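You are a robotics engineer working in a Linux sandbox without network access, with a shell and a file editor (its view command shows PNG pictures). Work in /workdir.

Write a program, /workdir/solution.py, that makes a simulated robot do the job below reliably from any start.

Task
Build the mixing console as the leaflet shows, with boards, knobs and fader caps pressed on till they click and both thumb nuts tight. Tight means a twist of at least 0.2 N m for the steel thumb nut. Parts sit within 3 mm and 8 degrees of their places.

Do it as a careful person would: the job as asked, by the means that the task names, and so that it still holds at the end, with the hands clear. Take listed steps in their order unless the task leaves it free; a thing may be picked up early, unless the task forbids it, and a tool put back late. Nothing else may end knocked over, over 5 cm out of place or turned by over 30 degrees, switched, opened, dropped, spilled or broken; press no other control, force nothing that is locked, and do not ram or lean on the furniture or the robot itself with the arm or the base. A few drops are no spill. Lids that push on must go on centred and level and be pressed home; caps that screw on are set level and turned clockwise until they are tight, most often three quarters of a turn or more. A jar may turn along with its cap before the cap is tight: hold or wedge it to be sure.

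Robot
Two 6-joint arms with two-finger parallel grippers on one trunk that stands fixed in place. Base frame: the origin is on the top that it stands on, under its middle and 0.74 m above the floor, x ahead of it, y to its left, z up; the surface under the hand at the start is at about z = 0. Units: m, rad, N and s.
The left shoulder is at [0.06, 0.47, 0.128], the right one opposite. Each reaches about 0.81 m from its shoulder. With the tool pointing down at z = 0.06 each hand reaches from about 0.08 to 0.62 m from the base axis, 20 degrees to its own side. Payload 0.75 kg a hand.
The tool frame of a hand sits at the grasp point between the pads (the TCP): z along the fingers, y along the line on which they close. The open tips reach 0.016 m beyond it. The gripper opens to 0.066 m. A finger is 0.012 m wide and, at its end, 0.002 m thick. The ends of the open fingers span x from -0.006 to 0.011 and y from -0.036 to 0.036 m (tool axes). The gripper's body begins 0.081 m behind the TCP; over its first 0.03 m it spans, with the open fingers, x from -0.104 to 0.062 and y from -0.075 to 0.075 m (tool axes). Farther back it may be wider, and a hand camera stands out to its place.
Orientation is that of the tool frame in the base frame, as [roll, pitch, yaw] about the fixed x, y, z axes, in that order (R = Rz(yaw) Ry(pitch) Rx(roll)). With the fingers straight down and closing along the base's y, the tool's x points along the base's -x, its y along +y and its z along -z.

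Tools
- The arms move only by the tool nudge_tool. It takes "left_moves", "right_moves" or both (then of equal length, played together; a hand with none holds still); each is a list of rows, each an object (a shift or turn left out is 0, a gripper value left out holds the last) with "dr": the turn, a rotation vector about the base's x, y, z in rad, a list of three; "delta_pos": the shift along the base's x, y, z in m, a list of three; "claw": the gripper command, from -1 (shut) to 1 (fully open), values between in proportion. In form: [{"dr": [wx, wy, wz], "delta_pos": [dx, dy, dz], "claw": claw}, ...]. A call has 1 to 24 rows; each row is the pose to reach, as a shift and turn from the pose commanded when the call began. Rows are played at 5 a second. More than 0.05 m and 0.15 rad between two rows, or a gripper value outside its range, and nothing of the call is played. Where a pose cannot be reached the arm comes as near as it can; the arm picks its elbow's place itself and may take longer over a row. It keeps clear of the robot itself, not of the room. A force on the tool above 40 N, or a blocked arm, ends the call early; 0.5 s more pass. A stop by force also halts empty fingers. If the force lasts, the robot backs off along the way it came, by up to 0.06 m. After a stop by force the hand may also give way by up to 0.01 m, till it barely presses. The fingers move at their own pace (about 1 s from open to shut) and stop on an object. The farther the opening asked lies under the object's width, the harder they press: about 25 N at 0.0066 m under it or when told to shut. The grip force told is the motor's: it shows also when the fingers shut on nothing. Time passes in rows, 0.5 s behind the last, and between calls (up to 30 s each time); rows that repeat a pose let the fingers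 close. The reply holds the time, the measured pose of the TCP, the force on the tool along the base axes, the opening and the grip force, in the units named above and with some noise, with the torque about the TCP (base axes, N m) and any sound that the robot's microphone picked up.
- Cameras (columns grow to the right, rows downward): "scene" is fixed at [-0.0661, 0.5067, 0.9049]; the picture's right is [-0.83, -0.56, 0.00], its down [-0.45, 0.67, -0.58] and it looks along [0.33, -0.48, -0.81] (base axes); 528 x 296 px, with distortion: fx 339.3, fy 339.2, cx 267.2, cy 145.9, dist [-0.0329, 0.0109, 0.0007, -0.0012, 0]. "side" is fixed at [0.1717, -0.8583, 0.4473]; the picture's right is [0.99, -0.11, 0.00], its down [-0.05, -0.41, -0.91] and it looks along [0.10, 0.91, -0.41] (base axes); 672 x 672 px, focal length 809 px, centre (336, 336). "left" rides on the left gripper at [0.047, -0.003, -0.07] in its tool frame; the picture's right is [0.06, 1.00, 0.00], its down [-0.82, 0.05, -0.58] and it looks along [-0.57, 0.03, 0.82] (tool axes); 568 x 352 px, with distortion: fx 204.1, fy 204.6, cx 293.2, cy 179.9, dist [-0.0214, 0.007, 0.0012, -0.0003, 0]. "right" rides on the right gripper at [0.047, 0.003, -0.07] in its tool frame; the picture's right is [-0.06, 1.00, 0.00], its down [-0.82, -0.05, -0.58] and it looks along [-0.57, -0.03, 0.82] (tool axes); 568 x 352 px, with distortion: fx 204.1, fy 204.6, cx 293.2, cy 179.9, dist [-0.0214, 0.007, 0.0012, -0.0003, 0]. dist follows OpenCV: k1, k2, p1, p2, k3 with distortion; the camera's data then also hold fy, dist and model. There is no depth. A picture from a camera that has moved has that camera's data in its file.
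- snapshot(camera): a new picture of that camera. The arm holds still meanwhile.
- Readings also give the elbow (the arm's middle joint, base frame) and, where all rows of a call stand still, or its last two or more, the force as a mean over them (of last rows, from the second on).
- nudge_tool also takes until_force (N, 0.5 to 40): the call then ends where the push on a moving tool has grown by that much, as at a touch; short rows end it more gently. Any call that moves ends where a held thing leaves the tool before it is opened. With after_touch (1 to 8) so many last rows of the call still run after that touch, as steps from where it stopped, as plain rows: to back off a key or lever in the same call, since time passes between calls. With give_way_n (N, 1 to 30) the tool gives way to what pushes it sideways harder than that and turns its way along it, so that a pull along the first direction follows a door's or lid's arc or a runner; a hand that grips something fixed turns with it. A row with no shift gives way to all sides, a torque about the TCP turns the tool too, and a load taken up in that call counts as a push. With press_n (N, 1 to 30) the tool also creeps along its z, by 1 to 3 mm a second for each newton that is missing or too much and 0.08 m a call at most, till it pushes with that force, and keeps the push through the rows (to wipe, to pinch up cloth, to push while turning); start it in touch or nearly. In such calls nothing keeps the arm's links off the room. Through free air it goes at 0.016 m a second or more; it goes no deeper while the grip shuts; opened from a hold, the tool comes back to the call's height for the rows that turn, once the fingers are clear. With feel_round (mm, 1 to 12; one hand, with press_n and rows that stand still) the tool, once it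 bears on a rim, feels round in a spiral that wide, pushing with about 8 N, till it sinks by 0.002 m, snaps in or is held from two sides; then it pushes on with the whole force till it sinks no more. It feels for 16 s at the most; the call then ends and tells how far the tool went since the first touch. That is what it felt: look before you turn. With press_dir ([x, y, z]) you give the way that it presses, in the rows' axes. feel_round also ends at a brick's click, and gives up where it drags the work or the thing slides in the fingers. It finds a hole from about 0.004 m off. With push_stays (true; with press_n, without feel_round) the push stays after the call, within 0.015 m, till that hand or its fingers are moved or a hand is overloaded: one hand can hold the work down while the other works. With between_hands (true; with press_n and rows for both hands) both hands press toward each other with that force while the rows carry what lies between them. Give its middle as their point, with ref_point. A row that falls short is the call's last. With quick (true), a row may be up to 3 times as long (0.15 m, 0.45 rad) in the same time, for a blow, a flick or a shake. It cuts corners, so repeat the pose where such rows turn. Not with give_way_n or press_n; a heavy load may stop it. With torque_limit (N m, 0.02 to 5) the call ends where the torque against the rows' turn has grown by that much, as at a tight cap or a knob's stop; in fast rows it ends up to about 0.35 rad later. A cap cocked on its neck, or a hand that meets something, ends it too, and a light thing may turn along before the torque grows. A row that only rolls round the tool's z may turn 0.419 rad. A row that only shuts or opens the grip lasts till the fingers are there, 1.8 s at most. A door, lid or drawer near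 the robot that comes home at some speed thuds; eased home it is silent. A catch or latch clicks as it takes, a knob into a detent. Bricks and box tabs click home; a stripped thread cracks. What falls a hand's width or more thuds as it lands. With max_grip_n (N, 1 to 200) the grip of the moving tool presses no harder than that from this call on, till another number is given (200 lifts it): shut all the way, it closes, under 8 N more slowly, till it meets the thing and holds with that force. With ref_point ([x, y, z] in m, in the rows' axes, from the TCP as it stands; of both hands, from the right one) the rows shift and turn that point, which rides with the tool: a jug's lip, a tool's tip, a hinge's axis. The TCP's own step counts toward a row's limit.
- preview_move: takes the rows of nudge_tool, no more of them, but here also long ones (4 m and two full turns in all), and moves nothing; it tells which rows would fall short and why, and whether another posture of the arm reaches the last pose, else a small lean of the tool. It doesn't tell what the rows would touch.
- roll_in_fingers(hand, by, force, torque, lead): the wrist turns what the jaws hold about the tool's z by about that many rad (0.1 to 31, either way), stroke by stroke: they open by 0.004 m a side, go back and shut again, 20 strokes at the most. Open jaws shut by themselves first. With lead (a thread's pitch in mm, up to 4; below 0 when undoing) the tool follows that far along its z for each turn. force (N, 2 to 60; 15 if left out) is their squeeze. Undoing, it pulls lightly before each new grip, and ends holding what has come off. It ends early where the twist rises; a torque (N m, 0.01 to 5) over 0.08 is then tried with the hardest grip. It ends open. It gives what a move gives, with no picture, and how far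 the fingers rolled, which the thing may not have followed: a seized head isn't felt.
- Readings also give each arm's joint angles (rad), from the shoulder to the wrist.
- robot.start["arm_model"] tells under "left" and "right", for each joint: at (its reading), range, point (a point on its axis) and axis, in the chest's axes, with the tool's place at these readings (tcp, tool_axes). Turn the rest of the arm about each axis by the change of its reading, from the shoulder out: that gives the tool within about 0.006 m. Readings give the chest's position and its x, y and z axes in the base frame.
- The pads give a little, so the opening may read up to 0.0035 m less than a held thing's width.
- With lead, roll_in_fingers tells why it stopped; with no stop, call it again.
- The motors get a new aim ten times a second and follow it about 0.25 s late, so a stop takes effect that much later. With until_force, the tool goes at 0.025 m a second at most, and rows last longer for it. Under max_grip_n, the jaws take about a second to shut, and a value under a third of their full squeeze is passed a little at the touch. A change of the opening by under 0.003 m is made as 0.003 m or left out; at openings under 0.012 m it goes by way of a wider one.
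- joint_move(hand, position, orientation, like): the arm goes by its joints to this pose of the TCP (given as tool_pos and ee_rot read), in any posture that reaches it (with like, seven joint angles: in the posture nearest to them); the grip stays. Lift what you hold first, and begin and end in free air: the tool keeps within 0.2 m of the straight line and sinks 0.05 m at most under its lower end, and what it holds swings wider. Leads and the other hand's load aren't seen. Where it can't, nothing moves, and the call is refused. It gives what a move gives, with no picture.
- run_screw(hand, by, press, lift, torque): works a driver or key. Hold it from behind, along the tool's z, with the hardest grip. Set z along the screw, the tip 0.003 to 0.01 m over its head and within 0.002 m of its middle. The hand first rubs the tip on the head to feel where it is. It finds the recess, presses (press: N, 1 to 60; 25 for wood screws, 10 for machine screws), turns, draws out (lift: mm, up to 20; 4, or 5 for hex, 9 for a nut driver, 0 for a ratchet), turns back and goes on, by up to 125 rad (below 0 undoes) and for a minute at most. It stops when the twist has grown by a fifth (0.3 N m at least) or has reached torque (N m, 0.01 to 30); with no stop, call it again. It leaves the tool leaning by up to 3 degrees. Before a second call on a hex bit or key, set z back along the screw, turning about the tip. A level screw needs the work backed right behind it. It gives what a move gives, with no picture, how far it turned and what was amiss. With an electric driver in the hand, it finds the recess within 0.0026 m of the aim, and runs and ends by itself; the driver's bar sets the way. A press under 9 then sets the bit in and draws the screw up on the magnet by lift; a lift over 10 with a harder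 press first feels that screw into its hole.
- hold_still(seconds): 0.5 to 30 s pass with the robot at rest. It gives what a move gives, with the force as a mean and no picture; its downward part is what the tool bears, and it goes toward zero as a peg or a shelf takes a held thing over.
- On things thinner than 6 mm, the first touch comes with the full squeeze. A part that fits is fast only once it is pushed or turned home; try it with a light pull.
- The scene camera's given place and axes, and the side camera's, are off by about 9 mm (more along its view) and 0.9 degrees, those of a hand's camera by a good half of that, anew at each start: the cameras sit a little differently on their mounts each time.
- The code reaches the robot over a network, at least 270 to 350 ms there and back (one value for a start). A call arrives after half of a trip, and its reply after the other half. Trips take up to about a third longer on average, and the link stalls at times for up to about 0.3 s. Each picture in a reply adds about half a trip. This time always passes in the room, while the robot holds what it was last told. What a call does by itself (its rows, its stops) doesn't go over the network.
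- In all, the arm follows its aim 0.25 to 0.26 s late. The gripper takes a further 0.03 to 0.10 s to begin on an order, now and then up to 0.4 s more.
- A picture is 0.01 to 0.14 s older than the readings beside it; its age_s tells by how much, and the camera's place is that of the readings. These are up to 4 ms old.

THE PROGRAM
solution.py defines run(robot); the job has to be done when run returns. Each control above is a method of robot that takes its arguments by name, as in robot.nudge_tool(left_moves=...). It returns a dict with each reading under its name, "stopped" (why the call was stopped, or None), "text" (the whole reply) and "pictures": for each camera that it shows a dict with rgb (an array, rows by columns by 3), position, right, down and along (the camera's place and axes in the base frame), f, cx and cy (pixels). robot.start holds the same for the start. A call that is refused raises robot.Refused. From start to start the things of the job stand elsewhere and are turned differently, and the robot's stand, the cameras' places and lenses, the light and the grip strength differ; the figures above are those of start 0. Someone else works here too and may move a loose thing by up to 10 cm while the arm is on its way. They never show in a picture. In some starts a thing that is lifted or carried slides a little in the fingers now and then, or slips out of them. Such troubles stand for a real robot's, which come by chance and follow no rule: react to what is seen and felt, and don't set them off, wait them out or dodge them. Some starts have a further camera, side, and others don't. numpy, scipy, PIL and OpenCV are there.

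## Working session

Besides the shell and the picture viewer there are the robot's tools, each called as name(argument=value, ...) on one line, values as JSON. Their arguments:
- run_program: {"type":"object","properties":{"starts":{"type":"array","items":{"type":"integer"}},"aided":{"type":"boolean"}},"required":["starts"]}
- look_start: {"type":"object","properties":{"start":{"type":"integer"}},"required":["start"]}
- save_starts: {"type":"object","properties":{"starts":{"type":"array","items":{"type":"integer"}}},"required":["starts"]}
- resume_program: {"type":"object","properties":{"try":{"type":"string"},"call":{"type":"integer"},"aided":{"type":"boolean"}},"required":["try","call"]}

Start 0 reads:
time_s: 0.0
left_tool_pos: [0.353, 0.0354, 0.2138]
left_ee_rot: [3.129, -0.007, 3.14]
left_force: [-1.0, 1.1, -0.7]
left_ft_torque: [0.0, -0.02, 0.0]
left_opening: 0.066
left_finger_force: 0.1
left_joint angles: [0.977, 0.73, 0.0, 0.497, 0.0, 1.929, 0.976]
left_elbow: [0.1969, 0.2669, 0.3119]
right_tool_pos: [0.3256, -0.263, 0.2634]
right_ee_rot: [-3.135, -0.009, -3.141]
right_force: [-0.3, -0.3, 0.2]
right_ft_torque: [0.02, 0.02, 0.01]
right_opening: 0.066
right_finger_force: 0.1
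right_joint angles: [0.661, -0.061, 0.0, 1.525, 0.0, 1.689, 0.661]
right_elbow: [0.0919, -0.4449, 0.4309]
chest position: [-0.0, 0.0, 0.1281]
chest axes: [[1.0, -0.0004, 0.0], [0.0004, 1.0, 0.0], [0.0, 0.0, 1.0]]
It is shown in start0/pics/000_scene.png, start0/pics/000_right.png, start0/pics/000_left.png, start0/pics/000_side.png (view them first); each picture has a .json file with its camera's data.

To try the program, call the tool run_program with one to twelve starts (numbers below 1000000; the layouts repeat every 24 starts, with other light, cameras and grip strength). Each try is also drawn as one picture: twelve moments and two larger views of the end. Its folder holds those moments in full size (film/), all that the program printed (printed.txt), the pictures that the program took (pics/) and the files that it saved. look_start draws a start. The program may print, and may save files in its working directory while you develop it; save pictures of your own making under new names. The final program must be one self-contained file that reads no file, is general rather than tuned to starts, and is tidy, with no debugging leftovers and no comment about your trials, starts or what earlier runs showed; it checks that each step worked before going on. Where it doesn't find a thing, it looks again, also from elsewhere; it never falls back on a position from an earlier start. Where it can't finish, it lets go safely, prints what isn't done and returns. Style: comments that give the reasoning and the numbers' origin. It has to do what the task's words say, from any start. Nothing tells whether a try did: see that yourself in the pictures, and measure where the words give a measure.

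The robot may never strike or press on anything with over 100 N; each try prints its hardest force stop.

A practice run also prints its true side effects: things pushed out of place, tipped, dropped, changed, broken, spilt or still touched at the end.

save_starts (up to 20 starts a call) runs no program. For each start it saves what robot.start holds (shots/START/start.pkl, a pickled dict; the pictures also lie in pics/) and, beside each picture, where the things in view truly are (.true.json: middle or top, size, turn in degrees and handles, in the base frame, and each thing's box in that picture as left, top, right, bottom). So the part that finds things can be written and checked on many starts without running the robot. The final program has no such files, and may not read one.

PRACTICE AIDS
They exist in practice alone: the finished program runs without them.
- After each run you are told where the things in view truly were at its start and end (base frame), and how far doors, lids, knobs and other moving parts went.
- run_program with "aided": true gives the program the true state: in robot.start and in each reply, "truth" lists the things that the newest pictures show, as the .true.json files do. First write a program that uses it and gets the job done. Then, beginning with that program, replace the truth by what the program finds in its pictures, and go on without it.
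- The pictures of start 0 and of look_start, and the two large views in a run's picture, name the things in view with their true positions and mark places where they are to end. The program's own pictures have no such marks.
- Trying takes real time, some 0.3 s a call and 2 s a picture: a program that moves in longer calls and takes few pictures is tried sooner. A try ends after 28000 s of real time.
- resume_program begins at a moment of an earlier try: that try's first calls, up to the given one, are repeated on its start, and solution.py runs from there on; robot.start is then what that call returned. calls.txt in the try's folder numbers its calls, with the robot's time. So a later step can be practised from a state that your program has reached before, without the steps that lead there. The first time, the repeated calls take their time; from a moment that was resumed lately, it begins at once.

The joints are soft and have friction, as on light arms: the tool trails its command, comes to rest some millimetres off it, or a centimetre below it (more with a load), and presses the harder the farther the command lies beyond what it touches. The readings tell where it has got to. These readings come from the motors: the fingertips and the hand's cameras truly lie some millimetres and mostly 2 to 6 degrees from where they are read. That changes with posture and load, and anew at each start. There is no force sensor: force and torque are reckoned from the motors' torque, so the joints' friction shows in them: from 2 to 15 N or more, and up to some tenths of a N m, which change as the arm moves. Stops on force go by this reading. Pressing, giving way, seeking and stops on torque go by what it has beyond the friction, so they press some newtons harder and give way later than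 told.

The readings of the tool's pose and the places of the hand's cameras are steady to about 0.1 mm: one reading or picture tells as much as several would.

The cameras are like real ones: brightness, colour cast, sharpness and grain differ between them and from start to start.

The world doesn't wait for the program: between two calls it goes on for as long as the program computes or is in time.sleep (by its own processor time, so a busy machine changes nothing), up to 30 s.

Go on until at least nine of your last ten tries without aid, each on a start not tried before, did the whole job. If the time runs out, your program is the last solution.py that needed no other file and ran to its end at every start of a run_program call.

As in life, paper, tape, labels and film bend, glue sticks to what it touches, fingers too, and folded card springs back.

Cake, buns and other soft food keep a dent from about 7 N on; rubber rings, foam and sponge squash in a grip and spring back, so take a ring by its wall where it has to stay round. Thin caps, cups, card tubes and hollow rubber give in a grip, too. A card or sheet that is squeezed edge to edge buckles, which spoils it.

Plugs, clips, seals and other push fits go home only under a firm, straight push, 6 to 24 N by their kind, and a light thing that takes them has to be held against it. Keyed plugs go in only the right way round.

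```bash
cd /workdir; ls -laR . | head -50; cat start0/pics/*.json; nproc; free -g; python3 -c "import cv2, scipy, numpy; print(cv2.__version__, scipy.__version__, numpy.__version__)"; pip list 2>/dev/null
```

```text
.:
total 16
drwxr-xr-x  4 agent agent 4096 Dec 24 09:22 .
drwxr-xr-x 22 root  root  4096 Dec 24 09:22 ..
drwxr-xr-x  2 agent agent 4096 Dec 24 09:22 pics
drwxr-xr-x  3 agent agent 4096 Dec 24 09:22 start0

./pics:
total 8
drwxr-xr-x 2 agent agent 4096 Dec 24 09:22 .
drwxr-xr-x 4 agent agent 4096 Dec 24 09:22 ..

./start0:
total 12
drwxr-xr-x 3 agent agent 4096 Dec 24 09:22 .
drwxr-xr-x 4 agent agent 4096 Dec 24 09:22 ..
drwxr-xr-x 2 agent agent 4096 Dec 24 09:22 pics

./start0/pics:
total 1520
drwxr-xr-x 2 agent agent   4096 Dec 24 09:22 .
drwxr-xr-x 3 agent agent   4096 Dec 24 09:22 ..
-rw-r--r-- 1 agent agent    275 Jan  1  1970 000_left.json
-rw-r--r-- 1 agent agent 299830 Jan  1  1970 000_left.png
-rw-r--r-- 1 agent agent    277 Jan  1  1970 000_right.json
-rw-r--r-- 1 agent agent 314697 Jan  1  1970 000_right.png
-rw-r--r-- 1 agent agent    278 Jan  1  1970 000_scene.json
-rw-r--r-- 1 agent agent 246151 Jan  1  1970 000_scene.png
-rw-r--r-- 1 agent agent    197 Jan  1  1970 000_side.json
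-rw-r--r-- 1 agent agent 660494 Jan  1  1970 000_side.png
{"position": [0.3064, 0.0315, 0.2835], "right": [-0.0577, 0.9983, 0.0107], "down": [0.8198, 0.0413, 0.5712], "along": [0.5697, 0.0418, -0.8207], "f": 204.1, "cx": 293.2, "cy": 179.9, "fy": 204.6, "dist": [-0.0214, 0.007, 0.0012, -0.0003, 0], "model": "radial", "age_s": 0.05}{"position": [0.2804, -0.26, 0.3343], "right": [0.0598, 0.9982, -0.0092], "down": [0.8209, -0.0439, 0.5694], "along": [0.5679, -0.0415, -0.8221], "f": 204.1, "cx": 293.2, "cy": 179.9, "fy": 204.6, "dist": [-0.0214, 0.007, 0.0012, -0.0003, 0], "model": "radial", "age_s": 0.046}{"position": [-0.0661, 0.5067, 0.9049], "right": [-0.8297, -0.5582, 0.0], "down": [-0.4535, 0.674, -0.5831], "along": [0.3255, -0.4838, -0.8124], "f": 339.3, "cx": 267.2, "cy": 145.9, "fy": 339.2, "dist": [-0.0329, 0.0109, 0.0007, -0.0012, 0], "model": "radial", "age_s": 0.041}{"position": [0.1717, -0.8583, 0.4473], "right": [0.9935, -0.114, 0.0], "down": [-0.0466, -0.4062, -0.9126], "along": [0.104, 0.9067, -0.4088], "f": 809.4, "cx": 336.0, "cy": 336.0, "age_s": 0.048}2
               total        used        free      shared  buff/cache   available
Mem:               3           0           3           0           0           3
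Swap:              0           0           0
4.12.0 1.16.1 2.3.5
```

View /workdir/start0/pics/000_scene.png

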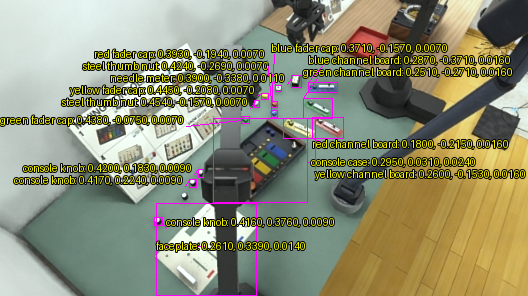

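View /workdir/start0/pics/000_right.png

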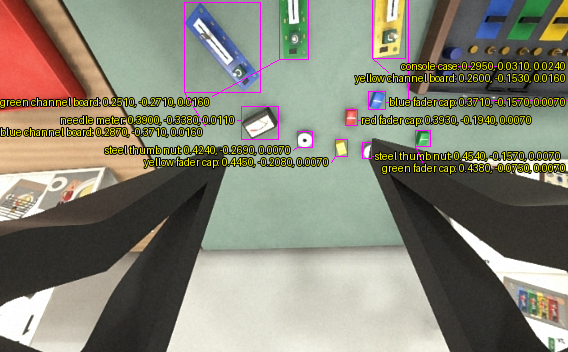

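View /workdir/start0/pics/000_left.png

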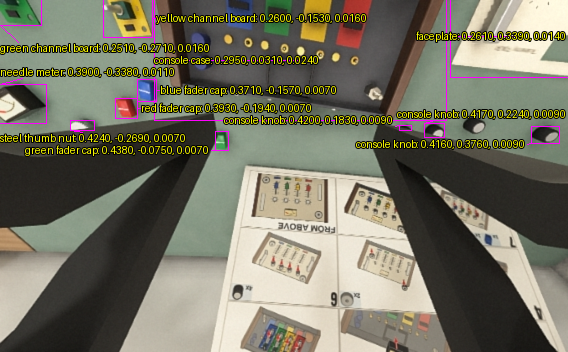

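View /workdir/start0/pics/000_side.png

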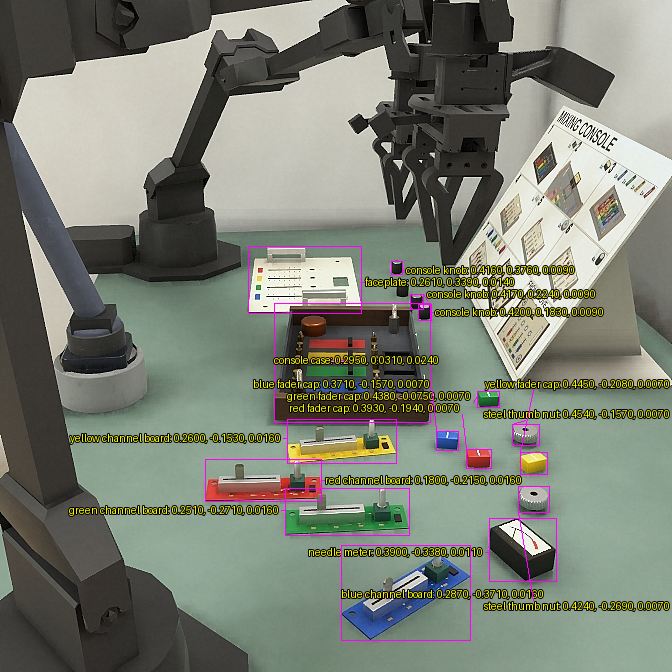

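save_starts(starts=[0,1,2,3,4,5,6,7,8,9,10,11])

```text
shots/0: start.pkl, pics/000_scene.true.json, pics/000_right.true.json, pics/000_left.true.json, pics/000_side.true.json
shots/1: start.pkl, pics/000_scene.true.json, pics/000_right.true.json, pics/000_left.true.json, pics/000_side.true.json
shots/2: start.pkl, pics/000_scene.true.json, pics/000_right.true.json, pics/000_left.true.json, pics/000_side.true.json
shots/3: start.pkl, pics/000_scene.true.json, pics/000_right.true.json, pics/000_left.true.json, pics/000_side.true.json
shots/4: start.pkl, pics/000_scene.true.json, pics/000_right.true.json, pics/000_left.true.json, pics/000_side.true.json
shots/5: start.pkl, pics/000_scene.true.json, pics/000_right.true.json, pics/000_left.true.json, pics/000_side.true.json
shots/6: start.pkl, pics/000_scene.true.json, pics/000_right.true.json, pics/000_left.true.json, pics/000_side.true.json
shots/7: start.pkl, pics/000_scene.true.json, pics/000_right.true.json, pics/000_left.true.json, pics/000_side.true.json
shots/8: start.pkl, pics/000_scene.true.json, pics/000_right.true.json, pics/000_left.true.json, pics/000_side.true.json
shots/9: start.pkl, pics/000_scene.true.json, pics/000_right.true.json, pics/000_left.true.json, pics/000_side.true.json
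shots/10: start.pkl, pics/000_scene.true.json, pics/000_right.true.json, pics/000_left.true.json, pics/000_side.true.json
shots/11: start.pkl, pics/000_scene.true.json, pics/000_right.true.json, pics/000_left.true.json, pics/000_side.true.json
```

save_starts(starts=[12,13,14,15,16,17,18,19,20,21,22,23])

```text
shots/12: start.pkl, pics/000_scene.true.json, pics/000_right.true.json, pics/000_left.true.json, pics/000_side.true.json
shots/13: start.pkl, pics/000_scene.true.json, pics/000_right.true.json, pics/000_left.true.json, pics/000_side.true.json
shots/14: start.pkl, pics/000_scene.true.json, pics/000_right.true.json, pics/000_left.true.json, pics/000_side.true.json
shots/15: start.pkl, pics/000_scene.true.json, pics/000_right.true.json, pics/000_left.true.json, pics/000_side.true.json
shots/16: start.pkl, pics/000_scene.true.json, pics/000_right.true.json, pics/000_left.true.json, pics/000_side.true.json
shots/17: start.pkl, pics/000_scene.true.json, pics/000_right.true.json, pics/000_left.true.json, pics/000_side.true.json
shots/18: start.pkl, pics/000_scene.true.json, pics/000_right.true.json, pics/000_left.true.json, pics/000_side.true.json
shots/19: start.pkl, pics/000_scene.true.json, pics/000_right.true.json, pics/000_left.true.json, pics/000_side.true.json
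shots/20: start.pkl, pics/000_scene.true.json, pics/000_right.true.json, pics/000_left.true.json, pics/000_side.true.json
shots/21: start.pkl, pics/000_scene.true.json, pics/000_right.true.json, pics/000_left.true.json, pics/000_side.true.json
shots/22: start.pkl, pics/000_scene.true.json, pics/000_right.true.json, pics/000_left.true.json, pics/000_side.true.json
shots/23: start.pkl, pics/000_scene.true.json, pics/000_right.true.json, pics/000_left.true.json, pics/000_side.true.json
```

```bash
cd /workdir; ls -R shots/0; cat shots/0/pics/000_scene.true.json; python3 -c "
import pickle
d=pickle.load(open('shots/0/start.pkl','rb'))
for k,v in d.items():
    if k=='pictures':
        for c,p in v.items(): print(c,{a:(b if a!='rgb' else b.shape) for a,b in p.items()})
    else: print(k,v)
"
```

```text
shots/0:
pics
start.pkl

shots/0/pics:
000_left.json
000_left.png
000_left.true.json
000_right.json
000_right.png
000_right.true.json
000_scene.json
000_scene.png
000_scene.true.json
000_side.json
000_side.png
000_side.true.json
{"time_s": 0.0, "things": [{"name": "console case", "centre": [0.295, 0.031, 0.024], "size": [0.266, 0.168, 0.048], "yaw": -97.0, "tilt": 0, "foot_top_z": [0.0, 0.048], "box": [213, 118, 307, 202]}, {"name": "needle meter", "centre": [0.39, -0.338, 0.011], "size": [0.048, 0.03, 0.021], "yaw": -68.0, "tilt": 0, "foot_top_z": [0.0, 0.021], "box": [291, 75, 301, 87]}, {"name": "faceplate", "centre": [0.261, 0.339, 0.014], "size": [0.24, 0.165, 0.027], "yaw": -94.0, "tilt": 0, "foot_top_z": [0.0, 0.027], "handles": [[0.239, 0.444, 0.022], [0.282, 0.235, 0.022]], "box": [156, 203, 256, 295]}, {"name": "red channel board", "centre": [0.18, -0.215, 0.016], "size": [0.034, 0.108, 0.032], "yaw": -94.0, "tilt": 0, "foot_top_z": [0.0, 0.032], "box": [312, 117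, 343, 138]}, {"name": "yellow channel board", "centre": [0.26, -0.153, 0.016], "size": [0.034, 0.108, 0.032], "yaw": -86.0, "tilt": 0, "foot_top_z": [0.0, 0.032], "box": [283, 118, 315, 138]}, {"name": "green channel board", "centre": [0.251, -0.271, 0.016], "size": [0.034, 0.108, 0.032], "yaw": -92.0, "tilt": 0, "foot_top_z": [0.0, 0.032], "box": [303, 98, 332, 118]}, {"name": "blue channel board", "centre": [0.287, -0.371, 0.016], "size": [0.034, 0.108, 0.032], "yaw": -57.0, "tilt": 0, "foot_top_z": [0.0, 0.032], "box": [308, 82, 337, 92]}, {"name": "steel thumb nut", "centre": [0.454, -0.157, 0.007], "size": [0.026, 0.026, 0.014], "yaw": -115.0, "tilt": 0, "foot_top_z": [0.0, 0.014], "box": [254, 100, 259, 107]}, {"name": "steel thumb nut", "centre": [0.424, -0.269, 0.007], "size": [0.026, 0.026, 0.014], "yaw": -77.0, "tilt": 0, "foot_top_z": [0.0, 0.014], "box": [275, 85, 281, 91]}, {"name": "red fader cap", "centre": [0.393, -0.194, 0.007], "size": [0.014, 0.022, 0.013], "yaw": -95.0, "tilt": 0, "foot_top_z": [0.0, 0.013], "box": [271, 101, 277, 107]}, {"name": "console knob", "centre": [0.42, 0.183, 0.009], "size": [0.018, 0.018, 0.017], "yaw": -91.0, "tilt": 0, "foot_top_z": [0.0, 0.017], "box": [198, 169, 203, 177]}, {"name": "yellow fader cap", "centre": [0.445, -0.208, 0.007], "size": [0.014, 0.022, 0.013], "yaw": -75.0, "tilt": 0, "foot_top_z": [0.0, 0.013], "box": [261, 93, 268, 99]}, {"name": "console knob", "centre": [0.416, 0.376, 0.009], "size": [0.018, 0.018, 0.017], "yaw": -76.0, "tilt": 0, "foot_top_z": [0.0, 0.017], "box": [154, 217, 162, 225]}, {"name": "green fader cap", "centre": [0.438, -0.075, 0.007], "size": [0.014, 0.022, 0.013], "yaw": -92.0, "tilt": 0, "foot_top_z": [0.0, 0.013], "box": [241, 116, 249, 123]}, {"name": "console knob", "centre":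 [0.417, 0.224, 0.009], "size": [0.018, 0.018, 0.017], "yaw": -103.0, "tilt": 0, "foot_top_z": [0.0, 0.017], "box": [189, 179, 196, 187]}, {"name": "blue fader cap", "centre": [0.371, -0.157, 0.007], "size": [0.014, 0.022, 0.013], "yaw": -106.0, "tilt": 0, "foot_top_z": [0.0, 0.013], "box": [271, 110, 277, 117]}]}stopped None
text time_s: 0.0
left_tool_pos: [0.353, 0.0354, 0.2138]
left_ee_rot: [3.129, -0.007, 3.14]
left_force: [-1.0, 1.1, -0.7]
left_ft_torque: [0.0, -0.02, 0.0]
left_opening: 0.066
left_finger_force: 0.1
left_joint angles: [0.977, 0.73, 0.0, 0.497, 0.0, 1.929, 0.976]
left_elbow: [0.1969, 0.2669, 0.3119]
right_tool_pos: [0.3256, -0.263, 0.2634]
right_ee_rot: [-3.135, -0.009, -3.141]
right_force: [-0.3, -0.3, 0.2]
right_ft_torque: [0.02, 0.02, 0.01]
right_opening: 0.066
right_finger_force: 0.1
right_joint angles: [0.661, -0.061, 0.0, 1.525, 0.0, 1.689, 0.661]
right_elbow: [0.0919, -0.4449, 0.4309]
chest position: [-0.0, 0.0, 0.1281]
chest axes: [[1.0, -0.0004, 0.0], [0.0004, 1.0, 0.0], [0.0, 0.0, 1.0]]
time_s 0.0
left_tool_pos [0.353, 0.0354, 0.2138]
left_ee_rot [3.129, -0.007, 3.14]
left_force [-1.0, 1.1, -0.7]
left_ft_torque [0.0, -0.02, 0.0]
left_opening 0.066
left_finger_force 0.1
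left_joint angles [0.977, 0.73, 0.0, 0.497, 0.0, 1.929, 0.976]
left_elbow [0.1969, 0.2669, 0.3119]
right_tool_pos [0.3256, -0.263, 0.2634]
right_ee_rot [-3.135, -0.009, -3.141]
right_force [-0.3, -0.3, 0.2]
right_ft_torque [0.02, 0.02, 0.01]
right_opening 0.066
right_finger_force 0.1
right_joint angles [0.661, -0.061, 0.0, 1.525, 0.0, 1.689, 0.661]
right_elbow [0.0919, -0.4449, 0.4309]
chest position [-0.0, 0.0, 0.1281]
chest axes [[1.0, -0.0004, 0.0], [0.0004, 1.0, 0.0], [0.0, 0.0, 1.0]]
scene {'position': array([-0.0661,  0.5067,  0.9049]), 'right': array([-0.8297, -0.5582,  0.    ]), 'down': array([-0.4535,  0.674 , -0.5831]), 'along': array([ 0.3255, -0.4838, -0.8124]), 'f': 339.3, 'cx': 267.2, 'cy': 145.9, 'fy': 339.2, 'dist': array([-0.0329,  0.0109,  0.0007, -0.0012,  0.    ]), 'model': 'radial', 'age_s': 0.041, 'rgb': (296, 528, 3)}
right {'position': array([ 0.2804, -0.26  ,  0.3343]), 'right': array([ 0.0598,  0.9982, -0.0092]), 'down': array([ 0.8209, -0.0439,  0.5694]), 'along': array([ 0.5679, -0.0415, -0.8221]), 'f': 204.1, 'cx': 293.2, 'cy': 179.9, 'fy': 204.6, 'dist': array([-0.0214,  0.007 ,  0.0012, -0.0003,  0.    ]), 'model': 'radial', 'age_s': 0.046, 'rgb': (352, 568, 3)}
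left {'position': array([0.3064, 0.0315, 0.2835]), 'right': array([-0.0577,  0.9983,  0.0107]), 'down': array([0.8198, 0.0413, 0.5712]), 'along': array([ 0.5697,  0.0418, -0.8207]), 'f': 204.1, 'cx': 293.2, 'cy': 179.9, 'fy': 204.6, 'dist': array([-0.0214,  0.007 ,  0.0012, -0.0003,  0.    ]), 'model': 'radial', 'age_s': 0.05, 'rgb': (352, 568, 3)}
side {'position': array([ 0.1717, -0.8583,  0.4473]), 'right': array([ 0.9935, -0.114 ,  0.    ]), 'down': array([-0.0466, -0.4062, -0.9126]), 'along': array([ 0.104 ,  0.9067, -0.4088]), 'f': 809.4, 'cx': 336.0, 'cy': 336.0, 'age_s': 0.048, 'rgb': (672, 672, 3)}
arm_model {'left': {'at': [0.97756, 0.7292, 0.0, 0.4969, -0.00017, 1.92946, 0.97494], 'range': [[-3.05433, 3.05433], [-1.81514, 1.22173], [0.0, 0.0], [0.03491, 3.10669], [-3.05433, 3.05433], [-1.8326, 2.19911], [-3.05433, 3.05433]], 'point': [[0.06, 0.47, -0.048], [0.06, 0.47, 0.0], [0.06, 0.47, 0.0], [0.1966, 0.2674, 0.1841], [0.3018, 0.1114, 0.2516], [0.3544, 0.0333, 0.2854], [0.3536, 0.0345, 0.1807]], 'axis': [[0.0, 0.0, -1.0], [0.8292, 0.559, 0.0], [0.0, 0.0, 0.0], [0.8292, 0.559, 0.0], [-0.5262, 0.7804, -0.3378], [0.8291, 0.5591, 0.0002], [0.0077, -0.0117, 0.9999]], 'slides': [False, False, False, False, False, False, False], 'tcp': [0.353, 0.0357, 0.0857], 'tool_axes': [[-1.0, 0.0017, 0.0069], [0.0018, 0.9999, 0.0117], [-0.0069, 0.0117, -0.9999]]}, 'right': {'at': [0.662, -0.06161, 0.0, 1.52577, -0.00017, 1.68983, 0.66078], 'range': [[-3.05433, 3.05433], [-1.81514, 1.22173], [0.0, 0.0], [0.03491, 3.10669], [-3.05433, 3.05433], [-1.8326, 2.19911], [-3.05433, 3.05433]], 'point': [[0.06, -0.47, -0.048], [0.06, -0.47, 0.0], [0.06, -0.47, 0.0], [0.0923, -0.4448, 0.3031], [0.2491, -0.3226, 0.3245], [0.3276, -0.2614, 0.3351], [0.3266, -0.2622, 0.2304]], 'axis': [[0.0,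 0.0, 1.0], [-0.6148, 0.7887, 0.0], [0.0, 0.0, 0.0], [-0.6148, 0.7887, 0.0], [0.7842, 0.6113, 0.1066], [-0.6148, 0.7887, -0.0001], [-0.0095, -0.0076, -0.9999]], 'slides': [False, False, False, False, False, False, False], 'tcp': [0.3257, -0.263, 0.1354], 'tool_axes': [[-1.0, -0.0005, 0.0087], [-0.0006, 1.0, -0.0076], [-0.0087, -0.0076, -0.9999]]}}
```

```bash
cd /workdir; cat > truth_tab.py <<'E'
import json,glob,pickle
for s in range(24):
    d=pickle.load(open(f'shots/{s}/start.pkl','rb'))
    T={}
    for f in glob.glob(f'shots/{s}/pics/*.true.json'):
        for t in json.load(open(f))['things']:
            T[(t['name'],tuple(t['centre']))]=t
    print('==',s,list(d['pictures']),d['left_tool_pos'],d['right_tool_pos'],d['chest position'],d['chest axes'][0], d['pictures']['scene']['position'],d['pictures']['scene']['f'],d['pictures']['left']['f'],d['pictures']['left']['rgb'].shape)
    for k in sorted(T):
        t=T[k];print('   ',t['name'],t['centre'],t['size'],t['yaw'])
E
python3 truth_tab.py | head -120; python3 truth_tab.py | grep ==
```

```text
== 0 ['scene', 'right', 'left', 'side'] [0.353, 0.0354, 0.2138] [0.3256, -0.263, 0.2634] [-0.0, 0.0, 0.1281] [1.0, -0.0004, 0.0] [-0.0661  0.5067  0.9049] 339.3 204.1 (352, 568, 3)
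    blue channel board [0.287, -0.371, 0.016] [0.034, 0.108, 0.032] -57.0
    blue fader cap [0.371, -0.157, 0.007] [0.014, 0.022, 0.013] -106.0
    console case [0.295, 0.031, 0.024] [0.266, 0.168, 0.048] -97.0
    console knob [0.416, 0.376, 0.009] [0.018, 0.018, 0.017] -76.0
    console knob [0.417, 0.224, 0.009] [0.018, 0.018, 0.017] -103.0
    console knob [0.42, 0.183, 0.009] [0.018, 0.018, 0.017] -91.0
    faceplate [0.261, 0.339, 0.014] [0.24, 0.165, 0.027] -94.0
    green channel board [0.251, -0.271, 0.016] [0.034, 0.108, 0.032] -92.0
    green fader cap [0.438, -0.075, 0.007] [0.014, 0.022, 0.013] -92.0
    needle meter [0.39, -0.338, 0.011] [0.048, 0.03, 0.021] -68.0
    red channel board [0.18, -0.215, 0.016] [0.034, 0.108, 0.032] -94.0
    red fader cap [0.393, -0.194, 0.007] [0.014, 0.022, 0.013] -95.0
    steel thumb nut [0.424, -0.269, 0.007] [0.026, 0.026, 0.014] -77.0
    steel thumb nut [0.454, -0.157, 0.007] [0.026, 0.026, 0.014] -115.0
    yellow channel board [0.26, -0.153, 0.016] [0.034, 0.108, 0.032] -86.0
    yellow fader cap [0.445, -0.208, 0.007] [0.014, 0.022, 0.013] -75.0
== 1 ['scene', 'right', 'left', 'side'] [0.3532, 0.0262, 0.2131] [0.278, -0.3133, 0.3433] [0.0001, -0.0, 0.128] [1.0, 0.0, 0.0] [ 0.6208 -0.6471  0.6877] 308.2 204.1 (352, 568, 3)
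    blue channel board [0.243, -0.394, 0.016] [0.034, 0.108, 0.032] -101.0
    blue fader cap [0.319, -0.318, 0.007] [0.014, 0.022, 0.013] -83.0
    console case [0.259, -0.019, 0.024] [0.266, 0.168, 0.048] -83.0
    console knob [0.397, 0.147, 0.009] [0.018, 0.018, 0.017] -60.0
    console knob [0.457, 0.193, 0.009] [0.018, 0.018, 0.017] -114.0
    console knob [0.484, 0.331, 0.009] [0.018, 0.018, 0.017] -55.0
    faceplate [0.242, 0.285, 0.014] [0.24, 0.165, 0.027] -73.0
    green channel board [0.219, -0.318, 0.016] [0.034, 0.108, 0.032] -72.0
    green fader cap [0.338, -0.193, 0.007] [0.014, 0.022, 0.013] -110.0
    needle meter [0.38, -0.384, 0.011] [0.048, 0.03, 0.021] -82.0
    red channel board [0.258, -0.247, 0.016] [0.034, 0.108, 0.032] -93.0
    red fader cap [0.419, -0.172, 0.007] [0.014, 0.022, 0.013] -112.0
    steel thumb nut [0.393, -0.273, 0.007] [0.026, 0.026, 0.014] -86.0
    steel thumb nut [0.409, -0.11, 0.007] [0.026, 0.026, 0.014] -105.0
    yellow channel board [0.25, -0.195, 0.016] [0.034, 0.108, 0.032] -90.0
    yellow fader cap [0.429, -0.209, 0.007] [0.014, 0.022, 0.013] -93.0
== 2 ['scene', 'right', 'left', 'side'] [0.29, 0.0129, 0.2146] [0.3619, -0.2838, 0.2551] [-0.0, 0.0001, 0.1277] [1.0, -0.0004, 0.0] [-0.2851  0.4968  0.7871] 372.4 204.1 (352, 568, 3)
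    blue channel board [0.236, -0.372, 0.016] [0.034, 0.108, 0.032] -63.0
    blue fader cap [0.339, -0.266, 0.007] [0.014, 0.022, 0.013] -113.0
    console case [0.24, 0.031, 0.024] [0.266, 0.168, 0.048] -97.0
    console knob [0.352, 0.207, 0.009] [0.018, 0.018, 0.017] -75.0
    console knob [0.397, 0.24, 0.009] [0.018, 0.018, 0.017] -81.0
    console knob [0.481, 0.28, 0.009] [0.018, 0.018, 0.017] -69.0
    faceplate [0.244, 0.364, 0.014] [0.24, 0.165, 0.027] -93.0
    green channel board [0.25, -0.273, 0.016] [0.034, 0.108, 0.032] -90.0
    green fader cap [0.34, -0.141, 0.007] [0.014, 0.022, 0.013] -126.0
    needle meter [0.353, -0.343, 0.011] [0.048, 0.03, 0.021] -75.0
    red channel board [0.254, -0.221, 0.016] [0.034, 0.108, 0.032] -91.0
    red fader cap [0.344, -0.195, 0.007] [0.014, 0.022, 0.013] -98.0
    steel thumb nut [0.383, -0.085, 0.007] [0.026, 0.026, 0.014] -90.0
    steel thumb nut [0.386, -0.267, 0.007] [0.026, 0.026, 0.014] -89.0
    yellow channel board [0.201, -0.153, 0.016] [0.034, 0.108, 0.032] -87.0
    yellow fader cap [0.391, -0.228, 0.007] [0.014, 0.022, 0.013] -104.0
== 3 ['scene', 'right', 'left', 'side'] [0.2893, 0.0182, 0.2144] [0.3055, -0.3423, 0.2885] [-0.0001, 0.0002, 0.1279] [1.0, -0.0004, 0.0] [ 0.4694 -0.9133  1.0476] 389.1 204.1 (352, 568, 3)
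    blue channel board [0.224, -0.414, 0.016] [0.034, 0.108, 0.032] -113.0
    blue fader cap [0.318, -0.324, 0.007] [0.014, 0.022, 0.013] -76.0
    console case [0.242, -0.011, 0.024] [0.266, 0.168, 0.048] -91.0
    console knob [0.358, 0.077, 0.009] [0.018, 0.018, 0.017] -119.0
    console knob [0.411, 0.161, 0.009] [0.018, 0.018, 0.017] -114.0
    console knob [0.417, 0.324, 0.009] [0.018, 0.018, 0.017] -75.0
    faceplate [0.277, 0.298, 0.014] [0.24, 0.165, 0.027] -92.0
    green channel board [0.229, -0.317, 0.016] [0.034, 0.108, 0.032] -85.0
    green fader cap [0.413, -0.183, 0.007] [0.014, 0.022, 0.013] -90.0
    needle meter [0.398, -0.374, 0.011] [0.048, 0.03, 0.021] -94.0
    red channel board [0.226, -0.25, 0.016] [0.034, 0.108, 0.032] -96.0
    red fader cap [0.4, -0.144, 0.007] [0.014, 0.022, 0.013] -59.0
    steel thumb nut [0.403, -0.224, 0.007] [0.026, 0.026, 0.014] -79.0
    steel thumb nut [0.425, -0.295, 0.007] [0.026, 0.026, 0.014] -79.0
    yellow channel board [0.264, -0.181, 0.016] [0.034, 0.108, 0.032] -86.0
    yellow fader cap [0.316, -0.235, 0.007] [0.014, 0.022, 0.013] -52.0
== 4 ['scene', 'right', 'left', 'side'] [0.351, 0.0491, 0.2134] [0.298, -0.1915, 0.264] [0.0001, -0.0, 0.128] [1.0, -0.0004, 0.0] [ 0.5606 -0.6529  0.7224] 307.4 204.1 (352, 568, 3)
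    blue channel board [0.147, -0.364, 0.016] [0.034, 0.108, 0.032] -91.0
    blue fader cap [0.355, -0.227, 0.007] [0.014, 0.022, 0.013] -84.0
    console case [0.295, 0.036, 0.024] [0.266, 0.168, 0.048] -93.0
    console knob [0.445, 0.205, 0.009] [0.018, 0.018, 0.017] -57.0
    console knob [0.458, 0.306, 0.009] [0.018, 0.018, 0.017] -91.0
    console knob [0.535, 0.333, 0.009] [0.018, 0.018, 0.017] -84.0
    faceplate [0.267, 0.367, 0.014] [0.24, 0.165, 0.027] -93.0
    green channel board [0.253, -0.282, 0.016] [0.034, 0.108, 0.032] -90.0
    green fader cap [0.349, -0.135, 0.007] [0.014, 0.022, 0.013] -82.0
    needle meter [0.435, -0.332, 0.011] [0.048, 0.03, 0.021] -75.0
    red channel board [0.256, -0.206, 0.016] [0.034, 0.108, 0.032] -83.0
    red fader cap [0.419, -0.116, 0.007] [0.014, 0.022, 0.013] -95.0
    steel thumb nut [0.43, -0.047, 0.007] [0.026, 0.026, 0.014] -98.0
    steel thumb nut [0.435, -0.159, 0.007] [0.026, 0.026, 0.014] -72.0
    yellow channel board [0.243, -0.141, 0.016] [0.034, 0.108, 0.032] -88.0
    yellow fader cap [0.376, -0.263, 0.007] [0.014, 0.022, 0.013] -123.0
== 5 ['scene', 'right', 'left', 'side'] [0.352, 0.0427, 0.2136] [0.2989, -0.19, 0.26] [-0.0001, -0.0001, 0.1281] [1.0, -0.0004, 0.0] [-0.3588 -0.459   0.6269] 389.1 204.1 (352, 568, 3)
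    blue channel board [0.259, -0.354, 0.016] [0.034, 0.108, 0.032] -75.0
    blue fader cap [0.371, -0.257, 0.007] [0.014, 0.022, 0.013] -121.0
    console case [0.29, 0.045, 0.024] [0.266, 0.168, 0.048] -92.0
    console knob [0.399, 0.212, 0.009] [0.018, 0.018, 0.017] -85.0
    console knob [0.413, 0.151, 0.009] [0.018, 0.018, 0.017] -89.0
    console knob [0.439, 0.366, 0.009] [0.018, 0.018, 0.017] -78.0
    faceplate [0.252, 0.343, 0.014] [0.24, 0.165, 0.027] -95.0
    green channel board [0.215, -0.278, 0.016] [0.034, 0.108, 0.032] -81.0
    green fader cap [0.371, -0.114, 0.007] [0.014, 0.022, 0.013] -87.0
    needle meter [0.419, -0.321, 0.011] [0.048, 0.03, 0.021] -112.0
    red channel board [0.234, -0.212, 0.016] [0.034, 0.108, 0.032] -97.0
    red fader cap [0.321, -0.17, 0.007] [0.014, 0.022, 0.013] -107.0
    steel thumb nut [0.408, -0.154, 0.007] [0.026, 0.026, 0.014] -89.0
    steel thumb nut [0.463, -0.179, 0.007] [0.026, 0.026, 0.014] -66.0
    yellow channel board [0.229, -0.148, 0.016] [0.034, 0.108, 0.032] -88.0
    yellow fader cap [0.464, -0.24, 0.007] [0.014, 0.022, 0.013] -89.0
== 6 ['scene', 'right', 'left', 'side'] [0.3488, 0.0648, 0.2373] [0.3919, -0.3034, 0.2542] [-0.0001, -0.0, 0.1281] [1.0, -0.0004, 0.0] [ 0.4494 -0.9316  0.9742] 389.1 204.1 (352, 568, 3)
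    blue channel board [0.163, -0.368, 0.016] [0.034, 0.108, 0.032] -93.0
    blue fader cap [0.342, -0.18, 0.007] [0.014, 0.022, 0.013] -99.0
    console case [0.323, 0.03, 0.024] [0.266, 0.168, 0.048] -91.0
    console knob [0.39, 0.222, 0.009] [0.018, 0.018, 0.017] -96.0
    console knob [0.451, 0.208, 0.009] [0.018, 0.018, 0.017] -59.0
    console knob [0.52, 0.29, 0.009] [0.018, 0.018, 0.017] -96.0
    faceplate [0.268, 0.343, 0.014] [0.24, 0.165, 0.027] -94.0
    green channel board [0.251, -0.268, 0.016] [0.034, 0.108, 0.032] -74.0
    green fader cap [0.317, -0.145, 0.007] [0.014, 0.022, 0.013] -94.0
    needle meter [0.345, -0.373, 0.011] [0.048, 0.03, 0.021] -97.0
    red channel board [0.14, -0.073, 0.016] [0.034, 0.108, 0.032] -65.0
    red fader cap [0.283, -0.19, 0.007] [0.014, 0.022, 0.013] -92.0
    steel thumb nut [0.39, -0.172, 0.007] [0.026, 0.026, 0.014] -110.0
    steel thumb nut [0.392, -0.256, 0.007] [0.026, 0.026, 0.014] -100.0
    yellow channel board [0.194, -0.173, 0.016] [0.034, 0.108, 0.032] -84.0
    yellow fader cap [0.338, -0.3, 0.007] [0.014, 0.022, 0.013] -118.0
== 7 ['scene', 'right', 'left', 'side'] [0.29, -0.0092, 0.2132] [0.2806, -0.2169, 0.2929] [-0.0, 0.0001, 0.1281] [1.0, 0.0, 0.0] [-0.0928  0.2063  1.0669] 389.1 204.1 (352, 568, 3)
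== 0 ['scene', 'right', 'left', 'side'] [0.353, 0.0354, 0.2138] [0.3256, -0.263, 0.2634] [-0.0, 0.0, 0.1281] [1.0, -0.0004, 0.0] [-0.0661  0.5067  0.9049] 339.3 204.1 (352, 568, 3)
== 1 ['scene', 'right', 'left', 'side'] [0.3532, 0.0262, 0.2131] [0.278, -0.3133, 0.3433] [0.0001, -0.0, 0.128] [1.0, 0.0, 0.0] [ 0.6208 -0.6471  0.6877] 308.2 204.1 (352, 568, 3)
== 2 ['scene', 'right', 'left', 'side'] [0.29, 0.0129, 0.2146] [0.3619, -0.2838, 0.2551] [-0.0, 0.0001, 0.1277] [1.0, -0.0004, 0.0] [-0.2851  0.4968  0.7871] 372.4 204.1 (352, 568, 3)
== 3 ['scene', 'right', 'left', 'side'] [0.2893, 0.0182, 0.2144] [0.3055, -0.3423, 0.2885] [-0.0001, 0.0002, 0.1279] [1.0, -0.0004, 0.0] [ 0.4694 -0.9133  1.0476] 389.1 204.1 (352, 568, 3)
== 4 ['scene', 'right', 'left', 'side'] [0.351, 0.0491, 0.2134] [0.298, -0.1915, 0.264] [0.0001, -0.0, 0.128] [1.0, -0.0004, 0.0] [ 0.5606 -0.6529  0.7224] 307.4 204.1 (352, 568, 3)
== 5 ['scene', 'right', 'left', 'side'] [0.352, 0.0427, 0.2136] [0.2989, -0.19, 0.26] [-0.0001, -0.0001, 0.1281] [1.0, -0.0004, 0.0] [-0.3588 -0.459   0.6269] 389.1 204.1 (352, 568, 3)
== 6 ['scene', 'right', 'left', 'side'] [0.3488, 0.0648, 0.2373] [0.3919, -0.3034, 0.2542] [-0.0001, -0.0, 0.1281] [1.0, -0.0004, 0.0] [ 0.4494 -0.9316  0.9742] 389.1 204.1 (352, 568, 3)
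== 7 ['scene', 'right', 'left', 'side'] [0.29, -0.0092, 0.2132] [0.2806, -0.2169, 0.2929] [-0.0, 0.0001, 0.1281] [1.0, 0.0, 0.0] [-0.0928  0.2063  1.0669] 389.1 204.1 (352, 568, 3)
== 8 ['scene', 'right', 'left', 'side'] [0.2836, 0.0633, 0.2683] [0.2965, -0.1946, 0.304] [-0.0001, -0.0001, 0.128] [1.0, -0.0004, 0.0] [ 0.6188 -0.5449  0.7865] 291.3 204.1 (352, 568, 3)
== 9 ['scene', 'right', 'left', 'side'] [0.2895, 0.0207, 0.2138] [0.3827, -0.2729, 0.251] [-0.0, 0.0, 0.1279] [1.0, -0.0004, 0.0] [ 0.1833 -0.6524  0.795 ] 273.5 204.1 (352, 568, 3)
== 10 ['scene', 'right', 'left', 'side'] [0.3481, 0.0675, 0.2139] [0.3065, -0.1771, 0.2515] [-0.0001, -0.0001, 0.1279] [1.0, -0.0004, 0.0] [ 0.5839 -0.3659  0.9353] 352.5 204.1 (352, 568, 3)
== 11 ['scene', 'right', 'left', 'side'] [0.3532, 0.0297, 0.2142] [0.3569, -0.2969, 0.2733] [0.0001, 0.0001, 0.1281] [1.0, -0.0004, 0.0] [-0.1238  0.4678  0.9158] 326.6 204.1 (352, 568, 3)
== 12 ['scene', 'right', 'left', 'side'] [0.3449, 0.0834, 0.2365] [0.2972, -0.1936, 0.3029] [-0.0, -0.0001, 0.1278] [1.0, -0.0004, 0.0] [ 0.5254 -0.6192  0.7556] 280.8 204.1 (352, 568, 3)
== 13 ['scene', 'right', 'left', 'side'] [0.3967, 0.4694, 0.281] [0.3708, -0.4294, 0.2855] [0.0002, -0.0, 0.128] [1.0, -0.0004, 0.0] [0.0088 0.1424 1.0953] 389.1 204.1 (352, 568, 3)
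== 14 ['scene', 'right', 'left', 'side'] [0.2902, 0.0065, 0.2142] [0.2981, -0.2933, 0.2761] [-0.0002, 0.0, 0.128] [1.0, 0.0, 0.0] [ 0.5695 -0.3559  0.9279] 332.2 204.1 (352, 568, 3)
== 15 ['scene', 'right', 'left', 'side'] [0.3444, 0.0814, 0.2147] [0.3625, -0.2091, 0.2159] [-0.0, -0.0003, 0.1281] [1.0, -0.0004, 0.0] [ 0.5564 -0.5742  0.806 ] 290.0 204.1 (352, 568, 3)
== 16 ['scene', 'right', 'left', 'side'] [0.29, 0.0101, 0.2143] [0.3112, -0.2797, 0.3145] [-0.0001, 0.0, 0.1279] [1.0, -0.0004, 0.0] [ 0.5059 -0.7821  1.0862] 389.1 204.1 (352, 568, 3)
== 17 ['scene', 'right', 'left', 'side'] [0.2899, 0.0165, 0.2135] [0.2801, -0.3112, 0.3114] [0.0, -0.0002, 0.1279] [1.0, 0.0, 0.0] [ 0.6205 -0.4749  0.8897] 340.2 204.1 (352, 568, 3)
== 18 ['scene', 'right', 'left', 'side'] [0.29, 0.0088, 0.2139] [0.2982, -0.2941, 0.3036] [-0.0, 0.0, 0.1281] [1.0, -0.0004, 0.0] [0.0181 0.0053 1.089 ] 389.1 204.1 (352, 568, 3)
== 19 ['scene', 'right', 'left', 'side'] [0.3534, 0.0277, 0.2138] [0.2834, -0.2116, 0.2948] [0.0001, -0.0, 0.128] [1.0, -0.0004, 0.0] [ 0.5466 -0.4467  0.875 ] 334.2 204.1 (352, 568, 3)
== 20 ['scene', 'right', 'left', 'side'] [0.3512, 0.0485, 0.2131] [0.2963, -0.1946, 0.3075] [-0.0001, 0.0001, 0.1278] [1.0, -0.0004, 0.0] [0.0747 0.2379 1.0558] 380.8 204.1 (352, 568, 3)
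== 21 ['scene', 'right', 'left', 'side'] [0.3966, 0.4703, 0.2422] [0.3517, -0.3561, 0.2469] [-0.0, 0.0001, 0.1279] [1.0, -0.0004, 0.0] [0.0127 0.0196 1.0801] 369.9 204.1 (352, 568, 3)
== 22 ['scene', 'right', 'left', 'side'] [0.3473, 0.07, 0.2141] [0.3955, -0.2885, 0.2166] [-0.0, -0.0002, 0.1281] [1.0, -0.0004, 0.0] [-0.169   0.5158  0.8361] 353.2 204.1 (352, 568, 3)
== 23 ['scene', 'right', 'left', 'side'] [0.2733, 0.3618, 0.3136] [0.396, -0.4698, 0.2048] [0.0, 0.0001, 0.1279] [1.0, 0.0, 0.0] [ 0.3711 -0.0982  1.0961] 389.1 204.1 (352, 568, 3)Traceback (most recent call last):
  File "/workdir/truth_tab.py", line 10, in <module>
    t=T[k];print('   ',t['name'],t['centre'],t['size'],t['yaw'])
           ~~~~~^^^^^^^^^^^^^^^^^^^^^^^^^^^^^^^^^^^^^^^^^^^^^^^^
BrokenPipeError: [Errno 32] Broken pipe
```

```bash
cd /workdir; mkdir -p v; python3 -c "
import cv2,numpy as np
for c,n in (('side',6),('scene',12),('left',9)):
    ims=[cv2.imread(f'shots/{s}/pics/000_{c}.png') for s in range(n)]
    print([i.shape for i in ims])
    h,w=ims[0].shape[:2]
    ims=[cv2.resize(i,(w,h)) for i in ims]
    cv2.imwrite(f'v/m_{c}.png',np.vstack([np.hstack(ims[i:i+3]) for i in range(0,n,3)]))
"
```

```text
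[(672, 672, 3), (672, 672, 3), (672, 672, 3), (672, 672, 3), (672, 672, 3), (672, 672, 3)]
[(296, 528, 3), (296, 528, 3), (296, 528, 3), (296, 528, 3), (296, 528, 3), (296, 528, 3), (296, 528, 3), (296, 528, 3), (296, 528, 3), (296, 528, 3), (296, 528, 3), (296, 528, 3)]
[(352, 568, 3), (352, 568, 3), (352, 568, 3), (352, 568, 3), (352, 568, 3), (352, 568, 3), (352, 568, 3), (352, 568, 3), (352, 568, 3)]
```

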